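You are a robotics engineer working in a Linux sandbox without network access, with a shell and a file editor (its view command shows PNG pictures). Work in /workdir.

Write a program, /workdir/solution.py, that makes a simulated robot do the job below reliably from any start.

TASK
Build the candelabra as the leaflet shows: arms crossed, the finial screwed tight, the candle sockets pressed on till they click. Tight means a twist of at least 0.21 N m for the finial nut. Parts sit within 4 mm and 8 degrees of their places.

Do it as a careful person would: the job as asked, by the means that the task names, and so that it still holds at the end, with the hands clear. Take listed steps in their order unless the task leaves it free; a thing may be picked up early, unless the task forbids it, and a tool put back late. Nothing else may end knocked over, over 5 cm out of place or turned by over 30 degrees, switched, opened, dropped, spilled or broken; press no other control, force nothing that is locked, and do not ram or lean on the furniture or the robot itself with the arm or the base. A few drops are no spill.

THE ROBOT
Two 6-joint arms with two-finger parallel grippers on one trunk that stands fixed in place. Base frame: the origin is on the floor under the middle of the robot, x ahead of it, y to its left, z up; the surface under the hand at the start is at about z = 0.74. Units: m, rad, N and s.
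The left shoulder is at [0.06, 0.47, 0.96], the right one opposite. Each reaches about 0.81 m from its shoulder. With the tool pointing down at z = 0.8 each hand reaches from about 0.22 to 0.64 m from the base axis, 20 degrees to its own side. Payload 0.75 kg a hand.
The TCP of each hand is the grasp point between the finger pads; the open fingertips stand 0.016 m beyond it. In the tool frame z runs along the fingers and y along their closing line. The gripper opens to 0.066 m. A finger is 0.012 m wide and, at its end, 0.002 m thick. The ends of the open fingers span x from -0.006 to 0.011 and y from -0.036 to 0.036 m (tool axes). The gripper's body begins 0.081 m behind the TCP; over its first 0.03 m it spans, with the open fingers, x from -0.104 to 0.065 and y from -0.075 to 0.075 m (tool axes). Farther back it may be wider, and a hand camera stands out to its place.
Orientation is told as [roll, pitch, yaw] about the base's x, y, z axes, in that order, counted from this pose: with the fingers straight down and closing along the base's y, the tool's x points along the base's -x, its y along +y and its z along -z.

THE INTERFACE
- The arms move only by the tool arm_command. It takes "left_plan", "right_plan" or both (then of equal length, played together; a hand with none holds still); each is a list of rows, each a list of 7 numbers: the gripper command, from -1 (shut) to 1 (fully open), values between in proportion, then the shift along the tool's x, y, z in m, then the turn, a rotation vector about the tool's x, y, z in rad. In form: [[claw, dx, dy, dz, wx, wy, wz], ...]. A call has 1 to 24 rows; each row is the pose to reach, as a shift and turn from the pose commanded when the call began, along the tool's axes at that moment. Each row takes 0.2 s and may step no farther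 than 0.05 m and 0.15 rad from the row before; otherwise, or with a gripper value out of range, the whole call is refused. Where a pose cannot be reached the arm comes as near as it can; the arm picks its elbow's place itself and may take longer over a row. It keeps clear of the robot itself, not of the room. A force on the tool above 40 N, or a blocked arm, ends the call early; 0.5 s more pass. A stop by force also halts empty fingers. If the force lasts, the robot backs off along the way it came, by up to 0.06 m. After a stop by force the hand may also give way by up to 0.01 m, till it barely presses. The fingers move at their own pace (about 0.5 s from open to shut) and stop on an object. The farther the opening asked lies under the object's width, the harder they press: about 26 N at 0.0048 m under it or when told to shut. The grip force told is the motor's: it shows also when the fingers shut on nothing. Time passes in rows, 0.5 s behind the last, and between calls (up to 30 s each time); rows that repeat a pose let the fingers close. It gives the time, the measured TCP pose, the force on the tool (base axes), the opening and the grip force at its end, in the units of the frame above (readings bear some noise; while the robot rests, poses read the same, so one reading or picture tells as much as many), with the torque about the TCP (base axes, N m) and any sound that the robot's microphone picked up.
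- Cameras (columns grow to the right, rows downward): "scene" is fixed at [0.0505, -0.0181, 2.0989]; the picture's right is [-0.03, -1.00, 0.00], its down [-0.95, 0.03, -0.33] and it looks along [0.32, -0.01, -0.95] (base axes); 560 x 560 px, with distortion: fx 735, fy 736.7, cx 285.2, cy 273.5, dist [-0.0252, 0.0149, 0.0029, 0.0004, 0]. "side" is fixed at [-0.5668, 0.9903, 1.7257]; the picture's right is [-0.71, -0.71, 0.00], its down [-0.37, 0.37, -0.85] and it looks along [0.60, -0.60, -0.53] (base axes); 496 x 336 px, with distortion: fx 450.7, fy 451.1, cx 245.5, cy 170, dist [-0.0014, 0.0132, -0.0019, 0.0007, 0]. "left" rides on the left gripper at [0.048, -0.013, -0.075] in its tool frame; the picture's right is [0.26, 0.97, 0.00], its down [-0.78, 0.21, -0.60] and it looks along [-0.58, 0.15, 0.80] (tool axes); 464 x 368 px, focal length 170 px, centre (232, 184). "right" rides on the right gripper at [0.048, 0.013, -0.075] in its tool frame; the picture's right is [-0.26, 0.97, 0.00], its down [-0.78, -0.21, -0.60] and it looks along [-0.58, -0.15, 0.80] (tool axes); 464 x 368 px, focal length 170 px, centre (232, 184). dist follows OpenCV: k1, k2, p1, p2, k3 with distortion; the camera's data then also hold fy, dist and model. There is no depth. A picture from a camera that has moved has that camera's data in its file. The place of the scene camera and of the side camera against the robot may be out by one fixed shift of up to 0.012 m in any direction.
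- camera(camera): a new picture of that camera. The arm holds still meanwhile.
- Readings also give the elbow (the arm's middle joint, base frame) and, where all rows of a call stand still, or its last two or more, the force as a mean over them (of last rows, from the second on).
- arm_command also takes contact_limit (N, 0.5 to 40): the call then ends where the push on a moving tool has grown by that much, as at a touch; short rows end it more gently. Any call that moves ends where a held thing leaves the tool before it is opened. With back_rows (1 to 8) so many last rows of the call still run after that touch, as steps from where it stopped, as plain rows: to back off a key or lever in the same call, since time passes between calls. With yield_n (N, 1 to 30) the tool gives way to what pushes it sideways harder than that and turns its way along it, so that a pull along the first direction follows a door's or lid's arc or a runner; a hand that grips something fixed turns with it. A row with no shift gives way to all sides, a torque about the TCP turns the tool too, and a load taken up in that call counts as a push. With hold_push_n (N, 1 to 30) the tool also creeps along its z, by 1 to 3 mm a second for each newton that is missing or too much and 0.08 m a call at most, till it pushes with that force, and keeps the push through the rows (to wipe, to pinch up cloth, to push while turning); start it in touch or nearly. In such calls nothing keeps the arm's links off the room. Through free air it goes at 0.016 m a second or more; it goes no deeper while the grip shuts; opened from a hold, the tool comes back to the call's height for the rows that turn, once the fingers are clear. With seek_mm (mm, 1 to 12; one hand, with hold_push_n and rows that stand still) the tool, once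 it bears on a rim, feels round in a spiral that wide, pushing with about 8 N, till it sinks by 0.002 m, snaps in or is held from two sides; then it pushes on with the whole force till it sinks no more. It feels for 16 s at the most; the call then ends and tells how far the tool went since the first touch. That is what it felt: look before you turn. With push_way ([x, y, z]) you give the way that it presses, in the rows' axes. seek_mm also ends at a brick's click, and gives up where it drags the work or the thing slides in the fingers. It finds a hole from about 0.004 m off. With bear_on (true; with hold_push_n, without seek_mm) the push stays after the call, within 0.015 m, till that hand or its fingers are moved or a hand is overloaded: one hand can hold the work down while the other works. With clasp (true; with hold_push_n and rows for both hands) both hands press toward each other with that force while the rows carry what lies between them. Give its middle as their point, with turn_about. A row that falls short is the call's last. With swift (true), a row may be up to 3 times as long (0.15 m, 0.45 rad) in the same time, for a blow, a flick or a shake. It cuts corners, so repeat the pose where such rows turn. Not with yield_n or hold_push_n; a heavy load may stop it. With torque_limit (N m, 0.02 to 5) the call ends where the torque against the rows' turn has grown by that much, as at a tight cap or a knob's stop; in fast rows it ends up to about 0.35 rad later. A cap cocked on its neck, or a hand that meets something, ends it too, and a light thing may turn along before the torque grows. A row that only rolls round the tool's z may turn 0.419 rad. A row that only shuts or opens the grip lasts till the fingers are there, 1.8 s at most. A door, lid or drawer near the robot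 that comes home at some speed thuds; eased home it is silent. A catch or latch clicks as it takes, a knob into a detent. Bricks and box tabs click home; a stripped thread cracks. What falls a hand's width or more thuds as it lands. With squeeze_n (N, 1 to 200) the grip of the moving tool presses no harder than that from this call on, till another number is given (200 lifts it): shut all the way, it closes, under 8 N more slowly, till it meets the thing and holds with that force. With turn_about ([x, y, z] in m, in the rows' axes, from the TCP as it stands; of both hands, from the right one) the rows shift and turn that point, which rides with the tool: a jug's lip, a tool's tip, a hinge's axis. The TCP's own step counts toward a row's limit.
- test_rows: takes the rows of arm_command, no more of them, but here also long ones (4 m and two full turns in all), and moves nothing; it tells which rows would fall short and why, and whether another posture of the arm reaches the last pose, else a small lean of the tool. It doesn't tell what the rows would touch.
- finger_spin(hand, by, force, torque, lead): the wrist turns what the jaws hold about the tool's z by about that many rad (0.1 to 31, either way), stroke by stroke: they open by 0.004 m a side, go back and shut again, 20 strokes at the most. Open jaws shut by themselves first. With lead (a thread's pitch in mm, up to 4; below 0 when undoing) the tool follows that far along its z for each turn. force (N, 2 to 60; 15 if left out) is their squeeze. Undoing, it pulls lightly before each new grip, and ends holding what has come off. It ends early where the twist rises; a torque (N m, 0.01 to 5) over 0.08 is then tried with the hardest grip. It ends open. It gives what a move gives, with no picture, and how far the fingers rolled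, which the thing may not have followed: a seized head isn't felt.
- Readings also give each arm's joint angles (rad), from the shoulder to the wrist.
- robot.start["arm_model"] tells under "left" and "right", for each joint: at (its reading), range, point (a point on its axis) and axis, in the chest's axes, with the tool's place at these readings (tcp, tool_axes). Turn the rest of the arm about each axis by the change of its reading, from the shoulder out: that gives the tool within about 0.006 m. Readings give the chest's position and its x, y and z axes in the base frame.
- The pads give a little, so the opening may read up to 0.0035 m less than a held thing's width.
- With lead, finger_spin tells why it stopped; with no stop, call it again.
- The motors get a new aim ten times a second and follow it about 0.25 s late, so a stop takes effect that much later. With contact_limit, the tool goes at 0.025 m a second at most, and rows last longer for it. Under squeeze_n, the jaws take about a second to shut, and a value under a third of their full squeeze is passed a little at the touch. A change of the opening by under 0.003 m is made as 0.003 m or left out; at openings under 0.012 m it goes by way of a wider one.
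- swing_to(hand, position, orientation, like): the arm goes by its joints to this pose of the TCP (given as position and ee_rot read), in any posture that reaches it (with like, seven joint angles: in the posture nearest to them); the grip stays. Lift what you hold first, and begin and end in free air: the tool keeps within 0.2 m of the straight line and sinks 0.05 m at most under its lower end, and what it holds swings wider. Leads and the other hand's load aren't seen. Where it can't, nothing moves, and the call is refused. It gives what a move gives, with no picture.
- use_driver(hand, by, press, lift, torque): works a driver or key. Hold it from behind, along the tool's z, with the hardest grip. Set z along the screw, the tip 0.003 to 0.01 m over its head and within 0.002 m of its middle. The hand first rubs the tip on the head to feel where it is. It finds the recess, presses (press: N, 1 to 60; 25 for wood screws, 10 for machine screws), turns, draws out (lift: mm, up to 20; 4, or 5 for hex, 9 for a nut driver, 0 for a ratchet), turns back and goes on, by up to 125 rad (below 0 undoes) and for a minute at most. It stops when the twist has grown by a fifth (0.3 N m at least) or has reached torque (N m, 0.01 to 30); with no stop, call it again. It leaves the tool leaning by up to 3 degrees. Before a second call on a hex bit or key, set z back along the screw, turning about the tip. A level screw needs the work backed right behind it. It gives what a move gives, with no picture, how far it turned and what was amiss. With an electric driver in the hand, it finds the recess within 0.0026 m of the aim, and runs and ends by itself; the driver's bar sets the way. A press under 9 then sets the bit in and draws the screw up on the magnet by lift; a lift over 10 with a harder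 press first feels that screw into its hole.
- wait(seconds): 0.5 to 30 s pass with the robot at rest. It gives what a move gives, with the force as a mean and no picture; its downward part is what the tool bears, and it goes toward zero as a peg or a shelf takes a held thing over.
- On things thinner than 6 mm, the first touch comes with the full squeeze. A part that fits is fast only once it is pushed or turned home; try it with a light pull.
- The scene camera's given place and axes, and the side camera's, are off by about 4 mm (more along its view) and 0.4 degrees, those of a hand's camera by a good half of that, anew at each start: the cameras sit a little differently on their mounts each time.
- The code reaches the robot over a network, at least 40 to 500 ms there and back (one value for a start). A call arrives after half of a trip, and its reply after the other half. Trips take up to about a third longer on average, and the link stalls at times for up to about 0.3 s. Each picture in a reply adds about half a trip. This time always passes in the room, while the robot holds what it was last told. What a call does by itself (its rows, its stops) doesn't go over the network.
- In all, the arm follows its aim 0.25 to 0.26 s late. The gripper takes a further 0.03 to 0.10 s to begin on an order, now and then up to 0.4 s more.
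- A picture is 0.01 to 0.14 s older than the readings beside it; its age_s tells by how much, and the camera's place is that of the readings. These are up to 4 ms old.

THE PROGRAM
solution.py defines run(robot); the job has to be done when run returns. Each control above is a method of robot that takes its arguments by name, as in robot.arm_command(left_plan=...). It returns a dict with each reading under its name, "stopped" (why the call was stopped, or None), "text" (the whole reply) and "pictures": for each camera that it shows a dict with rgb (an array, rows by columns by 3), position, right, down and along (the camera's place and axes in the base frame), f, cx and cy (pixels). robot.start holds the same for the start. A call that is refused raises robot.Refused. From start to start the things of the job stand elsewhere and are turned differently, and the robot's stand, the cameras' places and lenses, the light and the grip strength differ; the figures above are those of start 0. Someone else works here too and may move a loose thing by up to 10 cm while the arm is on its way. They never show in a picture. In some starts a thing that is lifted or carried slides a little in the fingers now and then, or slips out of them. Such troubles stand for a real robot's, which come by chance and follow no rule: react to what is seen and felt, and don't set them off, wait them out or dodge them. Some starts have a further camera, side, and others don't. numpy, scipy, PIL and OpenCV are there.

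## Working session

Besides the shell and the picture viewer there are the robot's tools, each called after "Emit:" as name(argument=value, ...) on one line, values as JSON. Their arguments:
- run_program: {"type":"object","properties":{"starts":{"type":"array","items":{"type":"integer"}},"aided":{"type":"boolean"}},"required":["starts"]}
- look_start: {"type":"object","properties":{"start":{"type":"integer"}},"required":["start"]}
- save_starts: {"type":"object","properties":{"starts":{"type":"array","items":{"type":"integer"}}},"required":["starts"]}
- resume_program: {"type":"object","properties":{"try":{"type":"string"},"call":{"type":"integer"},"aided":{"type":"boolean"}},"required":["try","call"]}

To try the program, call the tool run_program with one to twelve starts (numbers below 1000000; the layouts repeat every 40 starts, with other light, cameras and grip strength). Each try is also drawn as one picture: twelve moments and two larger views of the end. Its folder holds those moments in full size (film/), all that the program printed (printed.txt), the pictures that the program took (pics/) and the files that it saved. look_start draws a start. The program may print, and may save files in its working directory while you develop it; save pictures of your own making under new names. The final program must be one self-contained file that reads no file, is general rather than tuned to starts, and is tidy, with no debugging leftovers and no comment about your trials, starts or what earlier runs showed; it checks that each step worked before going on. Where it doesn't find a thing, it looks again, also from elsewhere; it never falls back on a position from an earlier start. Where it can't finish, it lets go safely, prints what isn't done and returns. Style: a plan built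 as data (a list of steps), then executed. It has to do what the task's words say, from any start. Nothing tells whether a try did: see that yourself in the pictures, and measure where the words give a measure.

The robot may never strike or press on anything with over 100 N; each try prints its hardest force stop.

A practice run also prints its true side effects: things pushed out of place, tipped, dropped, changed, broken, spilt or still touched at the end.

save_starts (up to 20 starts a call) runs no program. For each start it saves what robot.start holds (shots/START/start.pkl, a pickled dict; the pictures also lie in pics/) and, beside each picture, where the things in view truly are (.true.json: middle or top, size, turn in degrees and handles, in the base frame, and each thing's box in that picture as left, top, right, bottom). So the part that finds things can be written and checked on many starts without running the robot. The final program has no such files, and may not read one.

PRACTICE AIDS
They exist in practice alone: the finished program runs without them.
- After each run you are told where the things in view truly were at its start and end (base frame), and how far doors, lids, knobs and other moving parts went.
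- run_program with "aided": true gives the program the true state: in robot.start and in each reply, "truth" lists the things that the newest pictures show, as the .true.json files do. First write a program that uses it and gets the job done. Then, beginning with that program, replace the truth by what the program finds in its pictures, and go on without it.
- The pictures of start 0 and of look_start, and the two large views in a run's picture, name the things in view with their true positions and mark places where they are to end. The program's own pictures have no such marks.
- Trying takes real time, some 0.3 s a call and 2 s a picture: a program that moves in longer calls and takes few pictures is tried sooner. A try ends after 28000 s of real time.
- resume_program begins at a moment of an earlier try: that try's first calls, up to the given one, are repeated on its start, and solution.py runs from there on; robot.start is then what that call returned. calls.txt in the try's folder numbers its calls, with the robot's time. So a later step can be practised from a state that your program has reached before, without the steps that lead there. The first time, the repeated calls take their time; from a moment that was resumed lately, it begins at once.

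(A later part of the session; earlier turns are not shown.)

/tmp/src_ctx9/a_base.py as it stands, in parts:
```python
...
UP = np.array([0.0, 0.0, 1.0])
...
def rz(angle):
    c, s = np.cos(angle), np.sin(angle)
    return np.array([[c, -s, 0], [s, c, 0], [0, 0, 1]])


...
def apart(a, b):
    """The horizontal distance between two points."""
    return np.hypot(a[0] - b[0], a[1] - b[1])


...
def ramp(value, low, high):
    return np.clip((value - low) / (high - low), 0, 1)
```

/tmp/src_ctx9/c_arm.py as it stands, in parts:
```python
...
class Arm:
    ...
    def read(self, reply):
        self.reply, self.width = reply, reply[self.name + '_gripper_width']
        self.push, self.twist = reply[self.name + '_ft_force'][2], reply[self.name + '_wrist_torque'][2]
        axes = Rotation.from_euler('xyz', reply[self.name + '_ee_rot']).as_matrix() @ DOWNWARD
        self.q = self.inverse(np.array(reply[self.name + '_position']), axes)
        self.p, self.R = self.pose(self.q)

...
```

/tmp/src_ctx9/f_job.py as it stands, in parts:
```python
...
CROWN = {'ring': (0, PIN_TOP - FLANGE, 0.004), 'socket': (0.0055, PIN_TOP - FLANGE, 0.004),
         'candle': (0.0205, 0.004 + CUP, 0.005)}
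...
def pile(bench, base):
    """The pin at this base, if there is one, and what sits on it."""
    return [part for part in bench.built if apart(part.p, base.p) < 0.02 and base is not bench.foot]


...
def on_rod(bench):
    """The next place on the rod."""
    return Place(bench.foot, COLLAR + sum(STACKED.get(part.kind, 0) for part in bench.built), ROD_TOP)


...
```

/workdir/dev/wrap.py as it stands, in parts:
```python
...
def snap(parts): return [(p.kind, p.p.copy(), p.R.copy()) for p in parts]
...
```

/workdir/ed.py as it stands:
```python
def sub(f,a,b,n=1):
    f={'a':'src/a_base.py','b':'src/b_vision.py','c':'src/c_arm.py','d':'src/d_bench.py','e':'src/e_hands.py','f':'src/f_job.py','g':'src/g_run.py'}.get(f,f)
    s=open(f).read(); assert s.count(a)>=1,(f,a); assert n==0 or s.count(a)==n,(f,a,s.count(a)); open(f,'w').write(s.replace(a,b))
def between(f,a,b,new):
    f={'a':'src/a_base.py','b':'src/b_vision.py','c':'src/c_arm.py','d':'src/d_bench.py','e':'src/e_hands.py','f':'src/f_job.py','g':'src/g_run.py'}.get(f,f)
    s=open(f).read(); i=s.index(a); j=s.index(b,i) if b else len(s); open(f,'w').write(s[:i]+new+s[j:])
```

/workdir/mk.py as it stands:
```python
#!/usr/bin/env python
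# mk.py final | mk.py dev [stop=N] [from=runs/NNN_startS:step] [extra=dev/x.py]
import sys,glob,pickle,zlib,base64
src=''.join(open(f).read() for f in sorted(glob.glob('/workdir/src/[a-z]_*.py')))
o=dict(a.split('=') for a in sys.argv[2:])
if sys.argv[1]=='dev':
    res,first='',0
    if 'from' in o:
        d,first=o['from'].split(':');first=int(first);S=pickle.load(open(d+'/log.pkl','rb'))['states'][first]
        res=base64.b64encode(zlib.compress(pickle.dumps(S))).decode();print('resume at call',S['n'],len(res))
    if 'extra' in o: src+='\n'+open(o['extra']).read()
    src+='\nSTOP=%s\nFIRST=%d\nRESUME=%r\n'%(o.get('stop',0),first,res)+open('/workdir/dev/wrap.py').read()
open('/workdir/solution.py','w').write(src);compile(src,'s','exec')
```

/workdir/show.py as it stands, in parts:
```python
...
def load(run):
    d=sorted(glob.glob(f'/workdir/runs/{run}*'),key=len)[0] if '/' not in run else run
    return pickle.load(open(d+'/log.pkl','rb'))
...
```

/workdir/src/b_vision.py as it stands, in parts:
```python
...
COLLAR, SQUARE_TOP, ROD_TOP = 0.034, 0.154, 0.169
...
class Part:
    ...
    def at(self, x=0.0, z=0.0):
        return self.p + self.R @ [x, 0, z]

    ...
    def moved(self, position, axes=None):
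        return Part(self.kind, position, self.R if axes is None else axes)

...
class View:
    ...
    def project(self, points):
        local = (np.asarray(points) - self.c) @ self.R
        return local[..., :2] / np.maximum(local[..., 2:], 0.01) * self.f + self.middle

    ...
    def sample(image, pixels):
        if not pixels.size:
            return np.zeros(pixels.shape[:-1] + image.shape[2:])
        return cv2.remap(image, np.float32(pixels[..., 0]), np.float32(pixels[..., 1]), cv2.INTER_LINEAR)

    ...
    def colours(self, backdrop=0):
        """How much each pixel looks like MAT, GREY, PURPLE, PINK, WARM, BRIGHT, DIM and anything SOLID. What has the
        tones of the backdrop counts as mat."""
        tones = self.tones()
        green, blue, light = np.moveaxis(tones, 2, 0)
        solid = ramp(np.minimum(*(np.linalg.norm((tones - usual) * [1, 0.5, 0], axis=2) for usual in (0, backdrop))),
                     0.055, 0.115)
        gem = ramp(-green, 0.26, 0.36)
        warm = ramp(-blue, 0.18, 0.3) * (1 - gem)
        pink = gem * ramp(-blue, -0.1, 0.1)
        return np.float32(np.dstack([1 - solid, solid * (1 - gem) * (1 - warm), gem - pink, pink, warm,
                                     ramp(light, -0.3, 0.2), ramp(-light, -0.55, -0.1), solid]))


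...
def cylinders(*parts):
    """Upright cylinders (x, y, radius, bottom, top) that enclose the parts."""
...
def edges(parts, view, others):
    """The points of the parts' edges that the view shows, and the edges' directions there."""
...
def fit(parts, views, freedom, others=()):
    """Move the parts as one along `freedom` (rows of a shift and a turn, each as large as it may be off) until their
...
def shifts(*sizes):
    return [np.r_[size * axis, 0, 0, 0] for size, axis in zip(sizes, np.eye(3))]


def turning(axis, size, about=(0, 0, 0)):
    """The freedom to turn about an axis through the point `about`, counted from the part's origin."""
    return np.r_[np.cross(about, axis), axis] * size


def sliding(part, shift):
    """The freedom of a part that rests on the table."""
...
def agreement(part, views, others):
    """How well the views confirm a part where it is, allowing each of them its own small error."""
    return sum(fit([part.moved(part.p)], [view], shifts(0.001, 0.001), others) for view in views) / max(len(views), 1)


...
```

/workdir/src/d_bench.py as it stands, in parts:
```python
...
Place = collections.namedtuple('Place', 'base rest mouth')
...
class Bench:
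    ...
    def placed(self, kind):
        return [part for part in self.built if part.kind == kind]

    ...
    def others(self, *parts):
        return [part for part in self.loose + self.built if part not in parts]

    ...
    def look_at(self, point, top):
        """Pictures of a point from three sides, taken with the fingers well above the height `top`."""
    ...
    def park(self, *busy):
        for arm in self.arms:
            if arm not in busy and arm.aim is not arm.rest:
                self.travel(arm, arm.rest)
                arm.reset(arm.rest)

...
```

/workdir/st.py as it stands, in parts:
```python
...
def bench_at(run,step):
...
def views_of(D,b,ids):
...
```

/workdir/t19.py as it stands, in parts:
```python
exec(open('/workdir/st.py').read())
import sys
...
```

```bash
cd /workdir && cut -c1-200 runs/061_start17/printed_full.txt | awk '/step 4 /{f=1} /step 5 /{f=0} f' ; cut -c1-200 runs/061_start5/printed_full.txt | awk '/step 5 /{f=1} f' | grep -v "sink from\|fit .* locate\|fit .* gauge\|held\|confirm" | head -50
```

```text
[224 387s] == step 4 thread the spacer real 207
[224 387s]   pick spacer [0.3636 0.2773] left cost 0.20 lean 0.00 -> [0.3199 0.0214 0.8396]
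[226 393s]    fit 99 confirm spacer sup 0.84 d [-0.7  0.9  0. ] [0. 0. 0.]
[232 399s]    fit 100 gauge spacer sup 1.00 d [-0.3 -0.1  0.7] [ 0.6 -0.2  0. ]
[232 399s]   held [ 0.3  0.2 17.2] w 0.0308 gf 24.7
[234 407s]   DROP spacer [0.3625 0.279  0.8405]
[236 409s] Could not thread the spacer: dropped.
[245 422s]    fit 101 find_foot foot sup 0.79 d [0.1 0.5 0. ] [0. 0. 0.]
[252 439s]    fit 120 identify spacer 3 views sup 0.88 [0.3254 0.2671 0.7465] tilt 0 yaw 0
[252 439s]   scan [('foot', 320, 21, 0.74), ('rack', 503, -251, 0.49), ('arm', 315, 154, 0.94), ('arm', 336, 216, 0.93), ('pink', 472, 157, 0.83), ('fini', 311, 359, 0.78, 'lying'), ('ring', 306, -204
[252 439s] == step 4 thread the spacer real 231
[252 439s]   pick spacer [0.3254 0.2671] left cost 0.23 lean 0.15 -> [0.3199 0.0214 0.8396]
[254 442s]    fit 121 confirm spacer sup 1.00 d [-0.4  0.4  0. ] [0. 0. 0.]
[261 449s]    fit 122 gauge spacer sup 0.87 d [-0.5  0.9  0.8] [0.4 0.1 0. ]
[261 449s]   held [ 1.8  0.3 18.9] w 0.0304 gf 25.3
[262 450s]   ! arm_command ['stopped in row 4 (left hand): the held thing left the tool; the commanded pose is now the measured one']
[262 450s] Could not thread the spacer: stopped in row 4 (left hand): the held thing left the tool; the commanded pose is now the measured one.
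[270 461s]    fit 123 find_foot foot sup 0.80 d [0.1 0.6 0. ] [0. 0. 0.]
[277 477s]   scan [('foot', 320, 21, 0.74), ('rack', 503, -251, 0.49), ('arm', 315, 154, 0.94), ('arm', 336, 216, 0.93), ('pink', 472, 157, 0.83), ('fini', 311, 359, 0.78, 'lying'), ('ring', 306, -204
[333 590s] == step 5 thread the pink bead real 316
[333 590s]   pick pink bead [0.4141 0.4705] left cost 0.04 lean 0.00 -> [0.337  0.0294 0.8384]
[344 610s]   DROP pink bead [0.4225 0.4747 0.8388]
[346 612s] Could not thread the pink bead: dropped.
[354 622s]    fit 163 find_foot foot sup 0.63 d [-1.1  0.1  0. ] [0. 0. 0.]
[361 639s]    fit 181 identify pink bead 3 views sup 0.32 [0.2953 0.3684 0.7576] tilt 55 yaw 28
[363 647s]    fit 182 identify pink bead 1 views sup 0.63 [0.7251 0.1236 0.7576] tilt 55 yaw 30
[363 647s]   scan [('foot', 337, 29, 0.68), ('rack', 556, -128, 0.93), ('arm', 428, 249, 0.92), ('arm', 543, 312, 0.84), ('fini', 318, 341, 0.83, 'lying'), ('ring', 628, 77, 0.75), ('sock', 490, -328,
[363 647s] == step 5 thread the pink bead real 340
[363 647s]   pull pink bead [0.7251 0.1236 0.7576]
[363 647s]   pulled False
[363 647s]   pull ring [0.6276 0.077  0.747 ]
[379 668s]   pulled True
[379 668s]   pull pink bead [0.7251 0.1236 0.7576]
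[379 668s]   pulled False
[379 668s]   pull ring [0.612  0.1803 0.747 ]
[395 688s]   pulled True
[395 688s]   pull pink bead [0.7251 0.1236 0.7576]
[395 688s]   pulled False
[395 688s]   pull ring [0.5384 0.1751 0.747 ]
[412 706s]   pulled True
[412 706s]   pull pink bead [0.7251 0.1236 0.7576]
[412 706s]   pulled False
[412 706s]   pull ring [0.5422 0.1739 0.747 ]
[428 722s]   pulled True
[428 722s]   pull pink bead [0.7251 0.1236 0.7576]
[428 722s]   pulled False
[428 722s]   pull ring [0.5407 0.176  0.747 ]
[442 737s]   pulled True
[442 737s]   pull pink bead [0.7251 0.1236 0.7576]
[442 737s]   pulled False
[442 737s]   pull ring [0.5417 0.1723 0.747 ]
[456 752s]   pulled True
[456 752s]   pull pink bead [0.7251 0.1236 0.7576]
[456 752s]   pulled False
[456 752s]   pull ring [0.5413 0.1745 0.747 ]
[475 771s]   pulled True
[475 771s]   pull pink bead [0.7251 0.1236 0.7576]
[475 771s]   pulled False
[475 771s]   pull ring [0.5403 0.1737 0.747 ]
[494 791s]   pulled True
[494 791s] Could not thread the pink bead: the pink bead cannot be brought to its place.
[502 803s]    fit 207 find_foot foot sup 0.63 d [-1.1  0.1  0. ] [0. 0. 0.]
[502 803s]    fit 223 gone pink bead sup 0.51 d [-2.  -0.1  0. ] [-0.   0.   4.1]
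[502 803s]   scan [('foot', 337, 29, 0.68), ('rack', 556, -128, 0.93), ('arm', 428, 249, 0.92), ('arm', 543, 312, 0.84), ('fini', 318, 341, 0.83, 'lying'), ('sock', 490, -328, 0.79), ('sock', 380, -29
[502 803s] == step 5 thread the pink bead real 418
[502 803s]   pull pink bead [0.7251 0.1236 0.7576]
[502 803s]   pulled False
[502 803s]   pull ring [0.5394 0.1749 0.747 ]
[519 827s]   pulled True
```

```bash
cd /workdir && cat > t20.py <<'E'
exec(open('/workdir/st.py').read())
D=load('061_start17'); b=bench_at('061_start17',4)
ids=[i for i,v in enumerate(D['views']) if 262<v['n']<=277]; print([(i,D['views'][i]['h'],D['views'][i]['by']) for i in ids])
views=views_of(D,b,[i for i in ids if D['views'][i]['h']!='scene'])
place=on_rod(b); ims=[]
for z in np.arange(place.rest, place.mouth+.003,.003)[:8]:
    p=Part('spacer',place.base.at(0,z)); s=fit([p],views,sliding(p,.002)+[np.r_[0.0015*UP,0,0,0]],b.others()); print(round(z,3),round(s,2),p.p)
p=Part('spacer',place.base.at(0,place.rest)); fit([p],views,sliding(p,.002)+[np.r_[0.0015*UP,0,0,0]],b.others())
for v in views:
    c=v.project(p.middle).astype(int); im=cv2.resize(np.uint8(D['views'][v.id]['rgb'][c[1]-50:c[1]+50,c[0]-50:c[0]+50]),None,fx=4,fy=4,interpolation=cv2.INTER_CUBIC)
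    for q in v.project(edges([p],v,b.others())[0]): cv2.circle(im,tuple(((q-c+50.5)*4).astype(int)),1,(255,255,0),-1)
    ims.append(im)
cv2.imwrite('v/m.png',np.hstack(ims)[...,::-1])
for f in D['fits']:
    if f['by']=='check': print(f['after'][0][0],round(f['support'],2),((f['after'][0][1]-f['before'][0][1])*1e3).round(1),f['after'][0][1])
E
python t20.py
```

```text
[(65, 'scene', 'scan'), (66, 'left', 'look_at'), (67, 'left', 'look_at'), (68, 'left', 'look_at')]
0.062 0.52 [0.3224 0.023  0.802 ]
0.065 0.56 [0.3176 0.022  0.8048]
0.068 0.41 [0.3191 0.0227 0.8091]
0.071 0.41 [0.3191 0.0236 0.8118]
0.074 0.45 [0.3218 0.0206 0.8144]
0.077 0.47 [0.3213 0.022  0.8177]
0.08 0.49 [0.3217 0.0219 0.8202]
0.083 0.53 [0.3196 0.0213 0.8232]
purple bead 0.95 [-0.6 -0.1  0.3] [0.3193 0.0214 0.7749]
pink bead 0.73 [-0.7  1.6 -0.8] [0.3194 0.0231 0.8146]
arm 0.54 [0. 0. 0.] [0.3199 0.021  0.8436]
arm 0.51 [-0.8  1.4 -0.5] [0.3191 0.0224 0.8432]
arm 0.45 [0. 0. 0.] [0.3199 0.021  0.8424]
purple bead 0.77 [-0.1  0.8 -0.5] [0.3198 0.0217 0.8559]
arm 0.52 [0. 0. 0.] [0.3199 0.0213 0.8409]
arm 0.48 [0. 0. 0.] [0.3199 0.0213 0.8829]
arm 0.61 [ 1.6  0.6 -0.7] [0.3214 0.0219 0.8822]
arm 0.4 [0. 0. 0.] [0.3208 0.0211 0.8377]
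arm 0.41 [0. 0. 0.] [0.3208 0.0211 0.8797]
finial 0.79 [ 0.5 -0.2  0.8] [0.3213 0.0209 0.8945]
```

View /workdir/v/m.png

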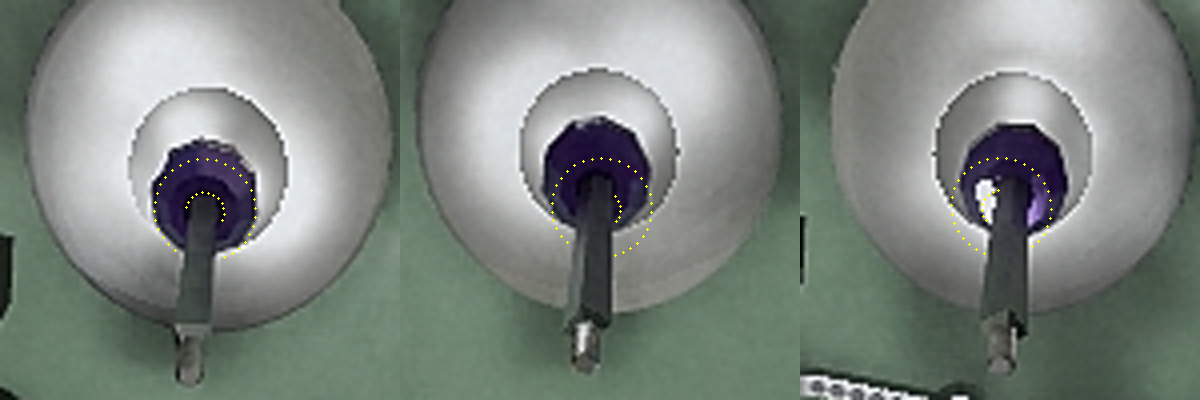

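```bash
cd /workdir && cat > dev/due.py <<'E'
def probe(bench, kind, yaw, place, truth):
    bench.park()
    parts = [Part(kind, place.base.at(0, z), rz(yaw)) for z in np.arange(place.rest, place.mouth + 0.003, 0.003)]
    views = bench.look_at(parts[0].middle, cylinders(parts[-1])[:, 4].max() - 0.015)
    D.setdefault('due', []).append(dict(truth=truth, kind=kind, yaw=yaw, base=snap([place.base])[0], rest=place.rest, mouth=place.mouth, views=[v.id for v in views], built=snap(bench.built), loose=snap(bench.loose)))
_take = take
def take(bench, kind, goals, rise):
    if kind in CROWN:
        pin = max((pin for pin in bench.placed('pin') if all(part.kind != kind for part in pile(bench, pin))), key=lambda pin: apart(pin.p, bench.arms[1].shoulder))
        place = Place(pin, *CROWN[kind][:2])
    else: place = on_rod(bench)
    probe(bench, kind, goals[0].yaw, place, False)
    return _take(bench, kind, goals, rise)
_inspect = inspect
def inspect(bench, arm, yaw=0.0):
    kind, _, place = bench.due
    _inspect(bench, arm, yaw)
    part = bench.built.pop()
    bench.loose.append(Part('rod', part.p - (ROD_TOP - part.shape['body'][-1][2]) * UP))
    bench.park(); bench.loose.pop()
    probe(bench, kind, yaw, place, True)
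    bench.built.append(part)
E
python - <<'E'
from ed import *
sub('b',"""        gem = ramp(-green, 0.26, 0.36)
        warm = ramp(-blue, 0.18, 0.3) * (1 - gem)
""","""        gem = ramp(-green, 0.26, 0.36) * solid
        warm = ramp(-blue, 0.18, 0.3) * (solid - gem)
""")
sub('b',"""solid * (1 - gem) * (1 - warm), gem - pink""","""solid - gem - warm, gem - pink""")
E
grep -n "gem = " -B6 -A6 src/b_vision.py; ./mk.py dev extra=dev/due.py
```

```text
248-        """How much each pixel looks like MAT, GREY, PURPLE, PINK, WARM, BRIGHT, DIM and anything SOLID. What has the
249-        tones of the backdrop counts as mat."""
250-        tones = self.tones()
251-        green, blue, light = np.moveaxis(tones, 2, 0)
252-        solid = ramp(np.minimum(*(np.linalg.norm((tones - usual) * [1, 0.5, 0], axis=2) for usual in (0, backdrop))),
253-                     0.055, 0.115)
254:        gem = ramp(-green, 0.26, 0.36) * solid
255-        warm = ramp(-blue, 0.18, 0.3) * (solid - gem)
256-        pink = gem * ramp(-blue, -0.1, 0.1)
257-        return np.float32(np.dstack([1 - solid, solid - gem - warm, gem - pink, pink, warm,
258-                                     ramp(light, -0.3, 0.2), ramp(-light, -0.55, -0.1), solid]))
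259-
260-
```

Emit:
run_program(starts=[41,46,50,53], aided=true)

```text
start 41: the program ran to its end; ended at 2413 s after 1230 calls; force stops 0; side effects: none; picture: runs/062_start41/film.png
truly, at the start (base frame, m): candelabra foot middle [0.41, 0.08, 0.824], turned 0.0 degrees; faceted bead middle [0.484, 0.395, 0.754], turned -125.0 degrees; gem spacer middle [0.469, 0.318, 0.746], turned -137.0 degrees; faceted bead middle [0.338, 0.32, 0.754], turned 118.0 degrees; candelabra arm middle [0.45, 0.218, 0.763], turned 12.0 degrees; faceted bead middle [0.603, 0.321, 0.754], turned -28.0 degrees; candelabra arm middle [0.626, 0.172, 0.763], turned -74.0 degrees; drip ring middle [0.375, -0.216, 0.747], turned -56.0 degrees; taper candle middle [0.509, -0.074, 0.8], turned -82.0 degrees; drip ring middle [0.552, 0.014, 0.747], turned -15.0 degrees; taper candle middle [0.516, -0.126, 0.8], turned -82.0 degrees; drip ring middle [0.603, -0.325, 0.747], turned 118.0 degrees; taper candle middle [0.523, -0.178, 0.8], turned -82.0 degrees; drip ring middle [0.424, -0.069, 0.747], turned 70.0 degrees; taper candle middle [0.53, -0.229, 0.8], turned -82.0 degrees; finial nut middle [0.622, 0.461, 0.755], turned 16.0 degrees
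truly, at the end (base frame, m): candelabra foot middle [0.327, 0.025, 0.824], turned 22.0 degrees; faceted bead middle [0.327, 0.025, 0.788], turned -65.0 degrees; gem spacer middle [0.327, 0.026, 0.808], turned 14.0 degrees; faceted bead middle [0.328, 0.026, 0.829], turned -149.0 degrees; candelabra arm middle [0.327, 0.025, 0.866], turned 22.0 degrees; faceted bead middle [0.327, 0.026, 0.871], turned -156.0 degrees; candelabra arm middle [0.328, 0.025, 0.908], turned -69.0 degrees; drip ring middle [0.416, 0.06, 0.882], turned -130.0 degrees; taper candle middle [0.239, -0.011, 0.949], turned -53.0 degrees; drip ring middle [0.239, -0.01, 0.882], turned 96.0 degrees; taper candle middle [0.362, -0.063, 0.991], turned -92.0 degrees; drip ring middle [0.294, 0.114, 0.924], turned -152.0 degrees; taper candle middle [0.293, 0.113, 0.991], turned -122.0 degrees; drip ring middle [0.362, -0.063, 0.924], turned -170.0 degrees; taper candle middle [0.416, 0.06, 0.949], turned -134.0 degrees; finial nut middle [0.327, 0.025, 0.921], turned -130.0 degrees
[583 1120s] The finial is tightened to 0.42 N m.
[1230 2413s] The candelabra is built.
[1227 2405s] == step 27 take the hands away real 998
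end real 1001

start 46: the program ran to its end; ended at 3039 s after 1350 calls; force stops 0; side effects: none; picture: runs/062_start46/film.png
truly, at the start (base frame, m): candelabra foot middle [0.491, -0.027, 0.824], turned 175.0 degrees; faceted bead middle [0.575, 0.324, 0.754], turned 111.0 degrees; gem spacer middle [0.381, 0.356, 0.746], turned -124.0 degrees; faceted bead middle [0.252, 0.059, 0.754], turned -23.0 degrees; candelabra arm middle [0.426, 0.084, 0.763], turned 2.0 degrees; faceted bead middle [0.261, 0.288, 0.754], turned 49.0 degrees; candelabra arm middle [0.557, 0.21, 0.763], turned 167.0 degrees; drip ring middle [0.255, -0.081, 0.747], turned -72.0 degrees; taper candle middle [0.49, -0.176, 0.8], turned -99.0 degrees; drip ring middle [0.327, -0.469, 0.747], turned -84.0 degrees; taper candle middle [0.482, -0.228, 0.8], turned -99.0 degrees; drip ring middle [0.317, -0.263, 0.747], turned -83.0 degrees; taper candle middle [0.474, -0.279, 0.8], turned -99.0 degrees; drip ring middle [0.581, -0.254, 0.747], turned 91.0 degrees; taper candle middle [0.465, -0.33, 0.8], turned -99.0 degrees; finial nut middle [0.375, 0.221, 0.755], turned -147.0 degrees
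truly, at the end (base frame, m): candelabra foot middle [0.291, -0.019, 0.824], turned -133.0 degrees; faceted bead middle [0.291, -0.019, 0.788], turned 63.0 degrees; faceted bead middle [0.29, -0.019, 0.829], turned -116.0 degrees; candelabra arm middle [0.291, -0.019, 0.866], turned -42.0 degrees; faceted bead middle [0.29, -0.019, 0.871], turned 169.0 degrees; candelabra arm middle [0.291, -0.019, 0.908], turned -133.0 degrees; drip ring middle [0.22, 0.045, 0.882], turned 77.0 degrees; taper candle middle [0.356, 0.05, 0.991], turned 30.0 degrees; drip ring middle [0.361, -0.084, 0.882], turned 56.0 degrees; taper candle middle [0.22, 0.045, 0.949], turned 62.0 degrees; drip ring middle [0.355, 0.05, 0.924], turned 158.0 degrees; taper candle middle [0.226, -0.089, 0.991], turned -160.0 degrees; drip ring middle [0.226, -0.089, 0.924], turned 41.0 degrees; taper candle middle [0.361, -0.084, 0.949], turned -169.0 degrees; finial nut middle [0.291, -0.019, 0.921], turned -136.0 degrees; taper socket middle [0.361, -0.083, 0.897], turned 166.0 degrees
[287 651s] Could not thread the first arm: the arm is not where it was.
[440 1013s]   ! arm_command ['stopped in row 7 (left hand): the held thing left the tool; the commanded pose is now the measured one']
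[440 1013s] Could not thread the second arm across the first: stopped in row 7 (left hand): the held thing left the tool; the commanded pose is now th
[721 1593s] The finial is tightened to 0.40 N m.
[1350 3039s] The candelabra is built.
[1348 3032s] == step 27 take the hands away real 1194
end real 1195

start 50: the program ran to its end; ended at 2438 s after 1274 calls; force stops 0; side effects: none; picture: runs/062_start50/film.png
truly, at the start (base frame, m): candelabra foot middle [0.447, 0.018, 0.824], turned -157.0 degrees; faceted bead middle [0.39, 0.268, 0.754], turned 48.0 degrees; gem spacer middle [0.224, 0.207, 0.746], turned 138.0 degrees; faceted bead middle [0.288, 0.063, 0.754], turned 179.0 degrees; candelabra arm middle [0.339, 0.153, 0.763], turned -1.0 degrees; faceted bead middle [0.223, 0.064, 0.754], turned -62.0 degrees; candelabra arm middle [0.521, 0.239, 0.763], turned -83.0 degrees; drip ring middle [0.213, -0.076, 0.747], turned 113.0 degrees; taper candle middle [0.446, -0.171, 0.8], turned -89.0 degrees; drip ring middle [0.267, -0.245, 0.747], turned -139.0 degrees; taper candle middle [0.447, -0.223, 0.8], turned -89.0 degrees; drip ring middle [0.368, -0.412, 0.747], turned -105.0 degrees; taper candle middle [0.448, -0.275, 0.8], turned -89.0 degrees; drip ring middle [0.358, -0.247, 0.747], turned -159.0 degrees; taper candle middle [0.449, -0.327, 0.8], turned -89.0 degrees; finial nut middle [0.316, 0.379, 0.755], turned 154.0 degrees
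truly, at the end (base frame, m): candelabra foot middle [0.342, 0.032, 0.824], turned -167.0 degrees; gem spacer middle [0.343, 0.032, 0.808], turned -130.0 degrees; faceted bead middle [0.342, 0.033, 0.829], turned 50.0 degrees; candelabra arm middle [0.342, 0.032, 0.908], turned -81.0 degrees; faceted bead middle [0.342, 0.032, 0.871], turned -82.0 degrees; candelabra arm middle [0.342, 0.032, 0.866], turned -167.0 degrees; drip ring middle [0.25, 0.011, 0.882], turned 147.0 degrees; taper candle middle [0.249, 0.011, 0.949], turned 51.0 degrees; drip ring middle [0.327, 0.126, 0.924], turned 131.0 degrees; taper candle middle [0.357, -0.062, 0.991], turned -69.0 degrees; drip ring middle [0.434, 0.053, 0.882], turned -178.0 degrees; taper candle middle [0.435, 0.053, 0.949], turned 171.0 degrees; drip ring middle [0.357, -0.061, 0.924], turned -39.0 degrees; taper candle middle [0.327, 0.126, 0.991], turned -169.0 degrees; finial nut middle [0.342, 0.032, 0.921], turned 28.0 degrees; taper socket middle [0.358, -0.062, 0.939], turned -31.0 degrees
[352 678s] Could not thread the second arm across the first: the arm is not where it was.
[404 787s] Could not thread the second arm across the first: the arm is not where it was.
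[654 1206s] The finial is tightened to 0.39 N m.
[1274 2438s] The candelabra is built.
[1271 2431s] == step 27 take the hands away real 1006
end real 1008

start 53: the program ran to its end; ended at 2409 s after 1170 calls; force stops 0; side effects: none; picture: runs/062_start53/film.png
truly, at the start (base frame, m): candelabra foot middle [0.487, -0.018, 0.824], turned -1.0 degrees; faceted bead middle [0.574, 0.098, 0.754], turned -19.0 degrees; gem spacer middle [0.315, 0.423, 0.746], turned -13.0 degrees; faceted bead middle [0.625, 0.347, 0.754], turned -45.0 degrees; candelabra arm middle [0.325, 0.031, 0.763], turned -105.0 degrees; faceted bead middle [0.307, 0.197, 0.754], turned 146.0 degrees; candelabra arm middle [0.494, 0.232, 0.763], turned -5.0 degrees; drip ring middle [0.309, -0.132, 0.747], turned -85.0 degrees; taper candle middle [0.621, -0.194, 0.8], turned -90.0 degrees; drip ring middle [0.349, -0.226, 0.747], turned -101.0 degrees; taper candle middle [0.621, -0.246, 0.8], turned -90.0 degrees; drip ring middle [0.421, -0.143, 0.747], turned -105.0 degrees; taper candle middle [0.621, -0.298, 0.8], turned -90.0 degrees; drip ring middle [0.335, -0.35, 0.747], turned 52.0 degrees; taper candle middle [0.621, -0.35, 0.8], turned -90.0 degrees; finial nut middle [0.515, 0.313, 0.755], turned -57.0 degrees
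truly, at the end (base frame, m): candelabra foot middle [0.315, 0.031, 0.824], turned 46.0 degrees; faceted bead middle [0.316, 0.032, 0.871], turned -40.0 degrees; gem spacer middle [0.315, 0.031, 0.808], turned 78.0 degrees; faceted bead middle [0.315, 0.032, 0.829], turned -96.0 degrees; candelabra arm middle [0.315, 0.031, 0.908], turned -134.0 degrees; faceted bead middle [0.316, 0.031, 0.788], turned 156.0 degrees; candelabra arm middle [0.315, 0.031, 0.866], turned -44.0 degrees; drip ring middle [0.247, 0.097, 0.882], turned 124.0 degrees; taper candle middle [0.25, -0.038, 0.991], turned -71.0 degrees; drip ring middle [0.381, 0.1, 0.924], turned 49.0 degrees; taper candle middle [0.384, -0.035, 0.949], turned -90.0 degrees; drip ring middle [0.384, -0.035, 0.882], turned -5.0 degrees; taper candle middle [0.247, 0.096, 0.949], turned -60.0 degrees; drip ring middle [0.25, -0.037, 0.924], turned -38.0 degrees; taper candle middle [0.381, 0.099, 0.991], turned -110.0 degrees; finial nut middle [0.315, 0.031, 0.921], turned 35.0 degrees
[549 1078s] The finial is tightened to 0.39 N m.
[1170 2409s] The candelabra is built.
[1167 2400s] == step 27 take the hands away real 970
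end real 972
```

```bash
cd /workdir && cat > t21.py <<'E'
exec(open('/workdir/st.py').read())
import collections,pickle
R=collections.defaultdict(list)
for run in ['062_start41','062_start46','062_start50','062_start53']:
    D=load(run); b=bench_at(run,3)
    for d in D['due']:
        views=views_of(D,b,d['views']); built=[Part(*p) for p in d['built']]; others=built+[Part(*p) for p in d['loose']]
        base=Part(*d['base']); kind=d['kind']
        if not views: R[kind,d['truth']].append((0,0,0,0,0)); continue
        parts=[Part(kind,base.at(0,z),rz(d['yaw'])) for z in np.arange(d['rest'],d['mouth']+.003,.003)]
        S=[fit([p],views,sliding(p,.002)+[np.r_[0.0015*UP,0,0,0]],others) for p in parts]
        k=int(np.argmax(S)); A=[agreement(p,views,others) for p in parts]
        # with per-view relocation
        for v in views:
            tw=[p.moved(p.p) for p in built]; fit(tw,[v],shifts(.003,.003)); v.c=v.c-(tw[0].p-built[0].p)
        parts=[Part(kind,base.at(0,z),rz(d['yaw'])) for z in np.arange(d['rest'],d['mouth']+.003,.003)]
        S2=[fit([p],views,shifts(.001,.001,.0015)+([turning(UP,.05)] if kind=='arm' else []),others) for p in parts]
        k2=int(np.argmax(S2))
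        R[kind,d['truth']].append((len(views),S[k],max(A),A[0],S2[k2],S2[0],(parts[k2].p[2]-base.p[2]-d['rest'])*1e3))
for k in sorted(R):
    a=np.array([r for r in R[k] if r[0]]); print(k,len(a),'/',len(R[k]),'views',a[:,0].min(),' | '.join('%.2f %.2f %.2f'%(a[:,j].min(),np.median(a[:,j]),a[:,j].max()) for j in range(1,7)))
E
time python t21.py
```

```text
('arm', False) 12 / 12 views 3.0 0.21 0.22 0.28 | 0.22 0.23 0.28 | 0.18 0.22 0.27 | 0.20 0.22 0.27 | 0.18 0.21 0.27 | -0.97 7.23 59.67
('arm', True) 8 / 8 views 3.0 0.47 0.76 0.90 | 0.51 0.84 0.92 | 0.51 0.82 0.92 | 0.59 0.69 0.83 | 0.56 0.68 0.83 | -1.13 0.17 1.51
('candle', False) 16 / 16 views 3.0 0.18 0.31 0.47 | 0.20 0.33 0.48 | 0.08 0.28 0.48 | 0.23 0.32 0.46 | 0.08 0.27 0.43 | -2.07 15.59 17.72
('candle', True) 16 / 16 views 3.0 0.60 0.83 0.91 | 0.81 0.90 0.93 | 0.81 0.89 0.93 | 0.73 0.88 0.91 | 0.73 0.88 0.90 | -2.44 -1.70 -0.78
('finial', False) 4 / 4 views 3.0 0.40 0.43 0.51 | 0.40 0.45 0.48 | 0.40 0.42 0.46 | 0.37 0.41 0.49 | 0.31 0.39 0.48 | 4.09 9.42 12.96
('pink bead', False) 4 / 4 views 3.0 0.48 0.54 0.60 | 0.55 0.59 0.61 | 0.50 0.57 0.60 | 0.48 0.57 0.60 | 0.48 0.54 0.60 | -1.56 0.40 1.73
('pink bead', True) 4 / 4 views 3.0 0.80 0.91 0.93 | 0.80 0.90 0.95 | 0.80 0.90 0.94 | 0.85 0.93 0.93 | 0.75 0.87 0.93 | -0.23 2.21 3.06
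('purple bead', False) 8 / 8 views 3.0 0.48 0.52 0.60 | 0.50 0.54 0.59 | 0.48 0.52 0.59 | 0.49 0.54 0.57 | 0.49 0.51 0.55 | 2.40 3.62 5.38
('purple bead', True) 8 / 8 views 3.0 0.78 0.87 0.97 | 0.81 0.94 0.97 | 0.81 0.92 0.95 | 0.79 0.93 0.98 | 0.79 0.91 0.98 | -0.22 0.72 3.35
('ring', False) 16 / 16 views 3.0 0.20 0.28 0.40 | 0.19 0.29 0.40 | 0.12 0.23 0.33 | 0.19 0.30 0.40 | 0.08 0.21 0.30 | 10.54 12.35 13.53
('ring', True) 16 / 16 views 3.0 0.53 0.91 0.98 | 0.70 0.93 0.98 | 0.70 0.92 0.98 | 0.69 0.87 0.97 | 0.64 0.86 0.97 | -0.49 0.60 2.03
('socket', False) 16 / 16 views 3.0 0.26 0.35 0.45 | 0.28 0.37 0.47 | 0.28 0.35 0.46 | 0.24 0.34 0.46 | 0.24 0.33 0.46 | -2.57 -1.09 14.64
('socket', True) 16 / 16 views 3.0 0.62 0.85 0.88 | 0.67 0.88 0.92 | 0.63 0.88 0.92 | 0.71 0.85 0.90 | 0.67 0.85 0.90 | -1.91 0.21 1.31
('spacer', False) 4 / 4 views 3.0 0.46 0.48 0.50 | 0.49 0.51 0.53 | 0.44 0.48 0.49 | 0.48 0.49 0.49 | 0.39 0.44 0.49 | 0.27 3.18 17.91
('spacer', True) 4 / 4 views 3.0 0.66 0.82 0.87 | 0.80 0.86 0.92 | 0.69 0.82 0.92 | 0.72 0.81 0.90 | 0.72 0.81 0.90 | -0.85 -0.42 -0.29
real	2m53.761s
user	5m11.826s
sys	0m0.560s
```

```bash
cd /workdir && cat > t22.py <<'E'
exec(open('/workdir/st.py').read())
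import collections,pickle
R=collections.defaultdict(list)
def tone_of(part,views):
    tone,height,region=part.shape['zones'][0]
    u,v=np.random.default_rng(0).uniform(-.07,.07,(2,20000)); i=np.flatnonzero(region(u,v))[:60]
    pts=part.p+np.c_[u[i],v[i],0*i+height]@part.R.T
    return np.mean([w.sample(w.colours()[...,tone],w.project(pts)[None]).mean() for w in views])
for run in ['062_start41','062_start46','062_start50','062_start53']:
    D=load(run); b=bench_at(run,3)
    for d in D['due']:
        views=views_of(D,b,d['views']); base=Part(*d['base']); kind=d['kind']
        R[kind,d['truth']].append(tone_of(Part(kind,base.at(0,d['rest']),rz(d['yaw'])),views))
for k in sorted(R): print(k,np.round([min(R[k]),np.median(R[k]),max(R[k])],2))
E
time python t22.py
```

```text
('arm', False) [0.27 0.32 0.52]
('arm', True) [0.86 1.   1.  ]
('candle', False) [1. 1. 1.]
('candle', True) [1. 1. 1.]
('finial', False) [0. 0. 0.]
('pink bead', False) [0. 0. 0.]
('pink bead', True) [0.81 0.85 0.91]
('purple bead', False) [0. 0. 0.]
('purple bead', True) [0.81 0.84 0.91]
('ring', False) [0.32 0.5  0.67]
('ring', True) [1. 1. 1.]
('socket', False) [0.58 0.72 0.86]
('socket', True) [0.85 1.   1.  ]
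('spacer', False) [0.32 0.43 0.47]
('spacer', True) [0.99 1.   1.  ]
real	0m13.563s
user	0m13.262s
sys	0m0.460s
```

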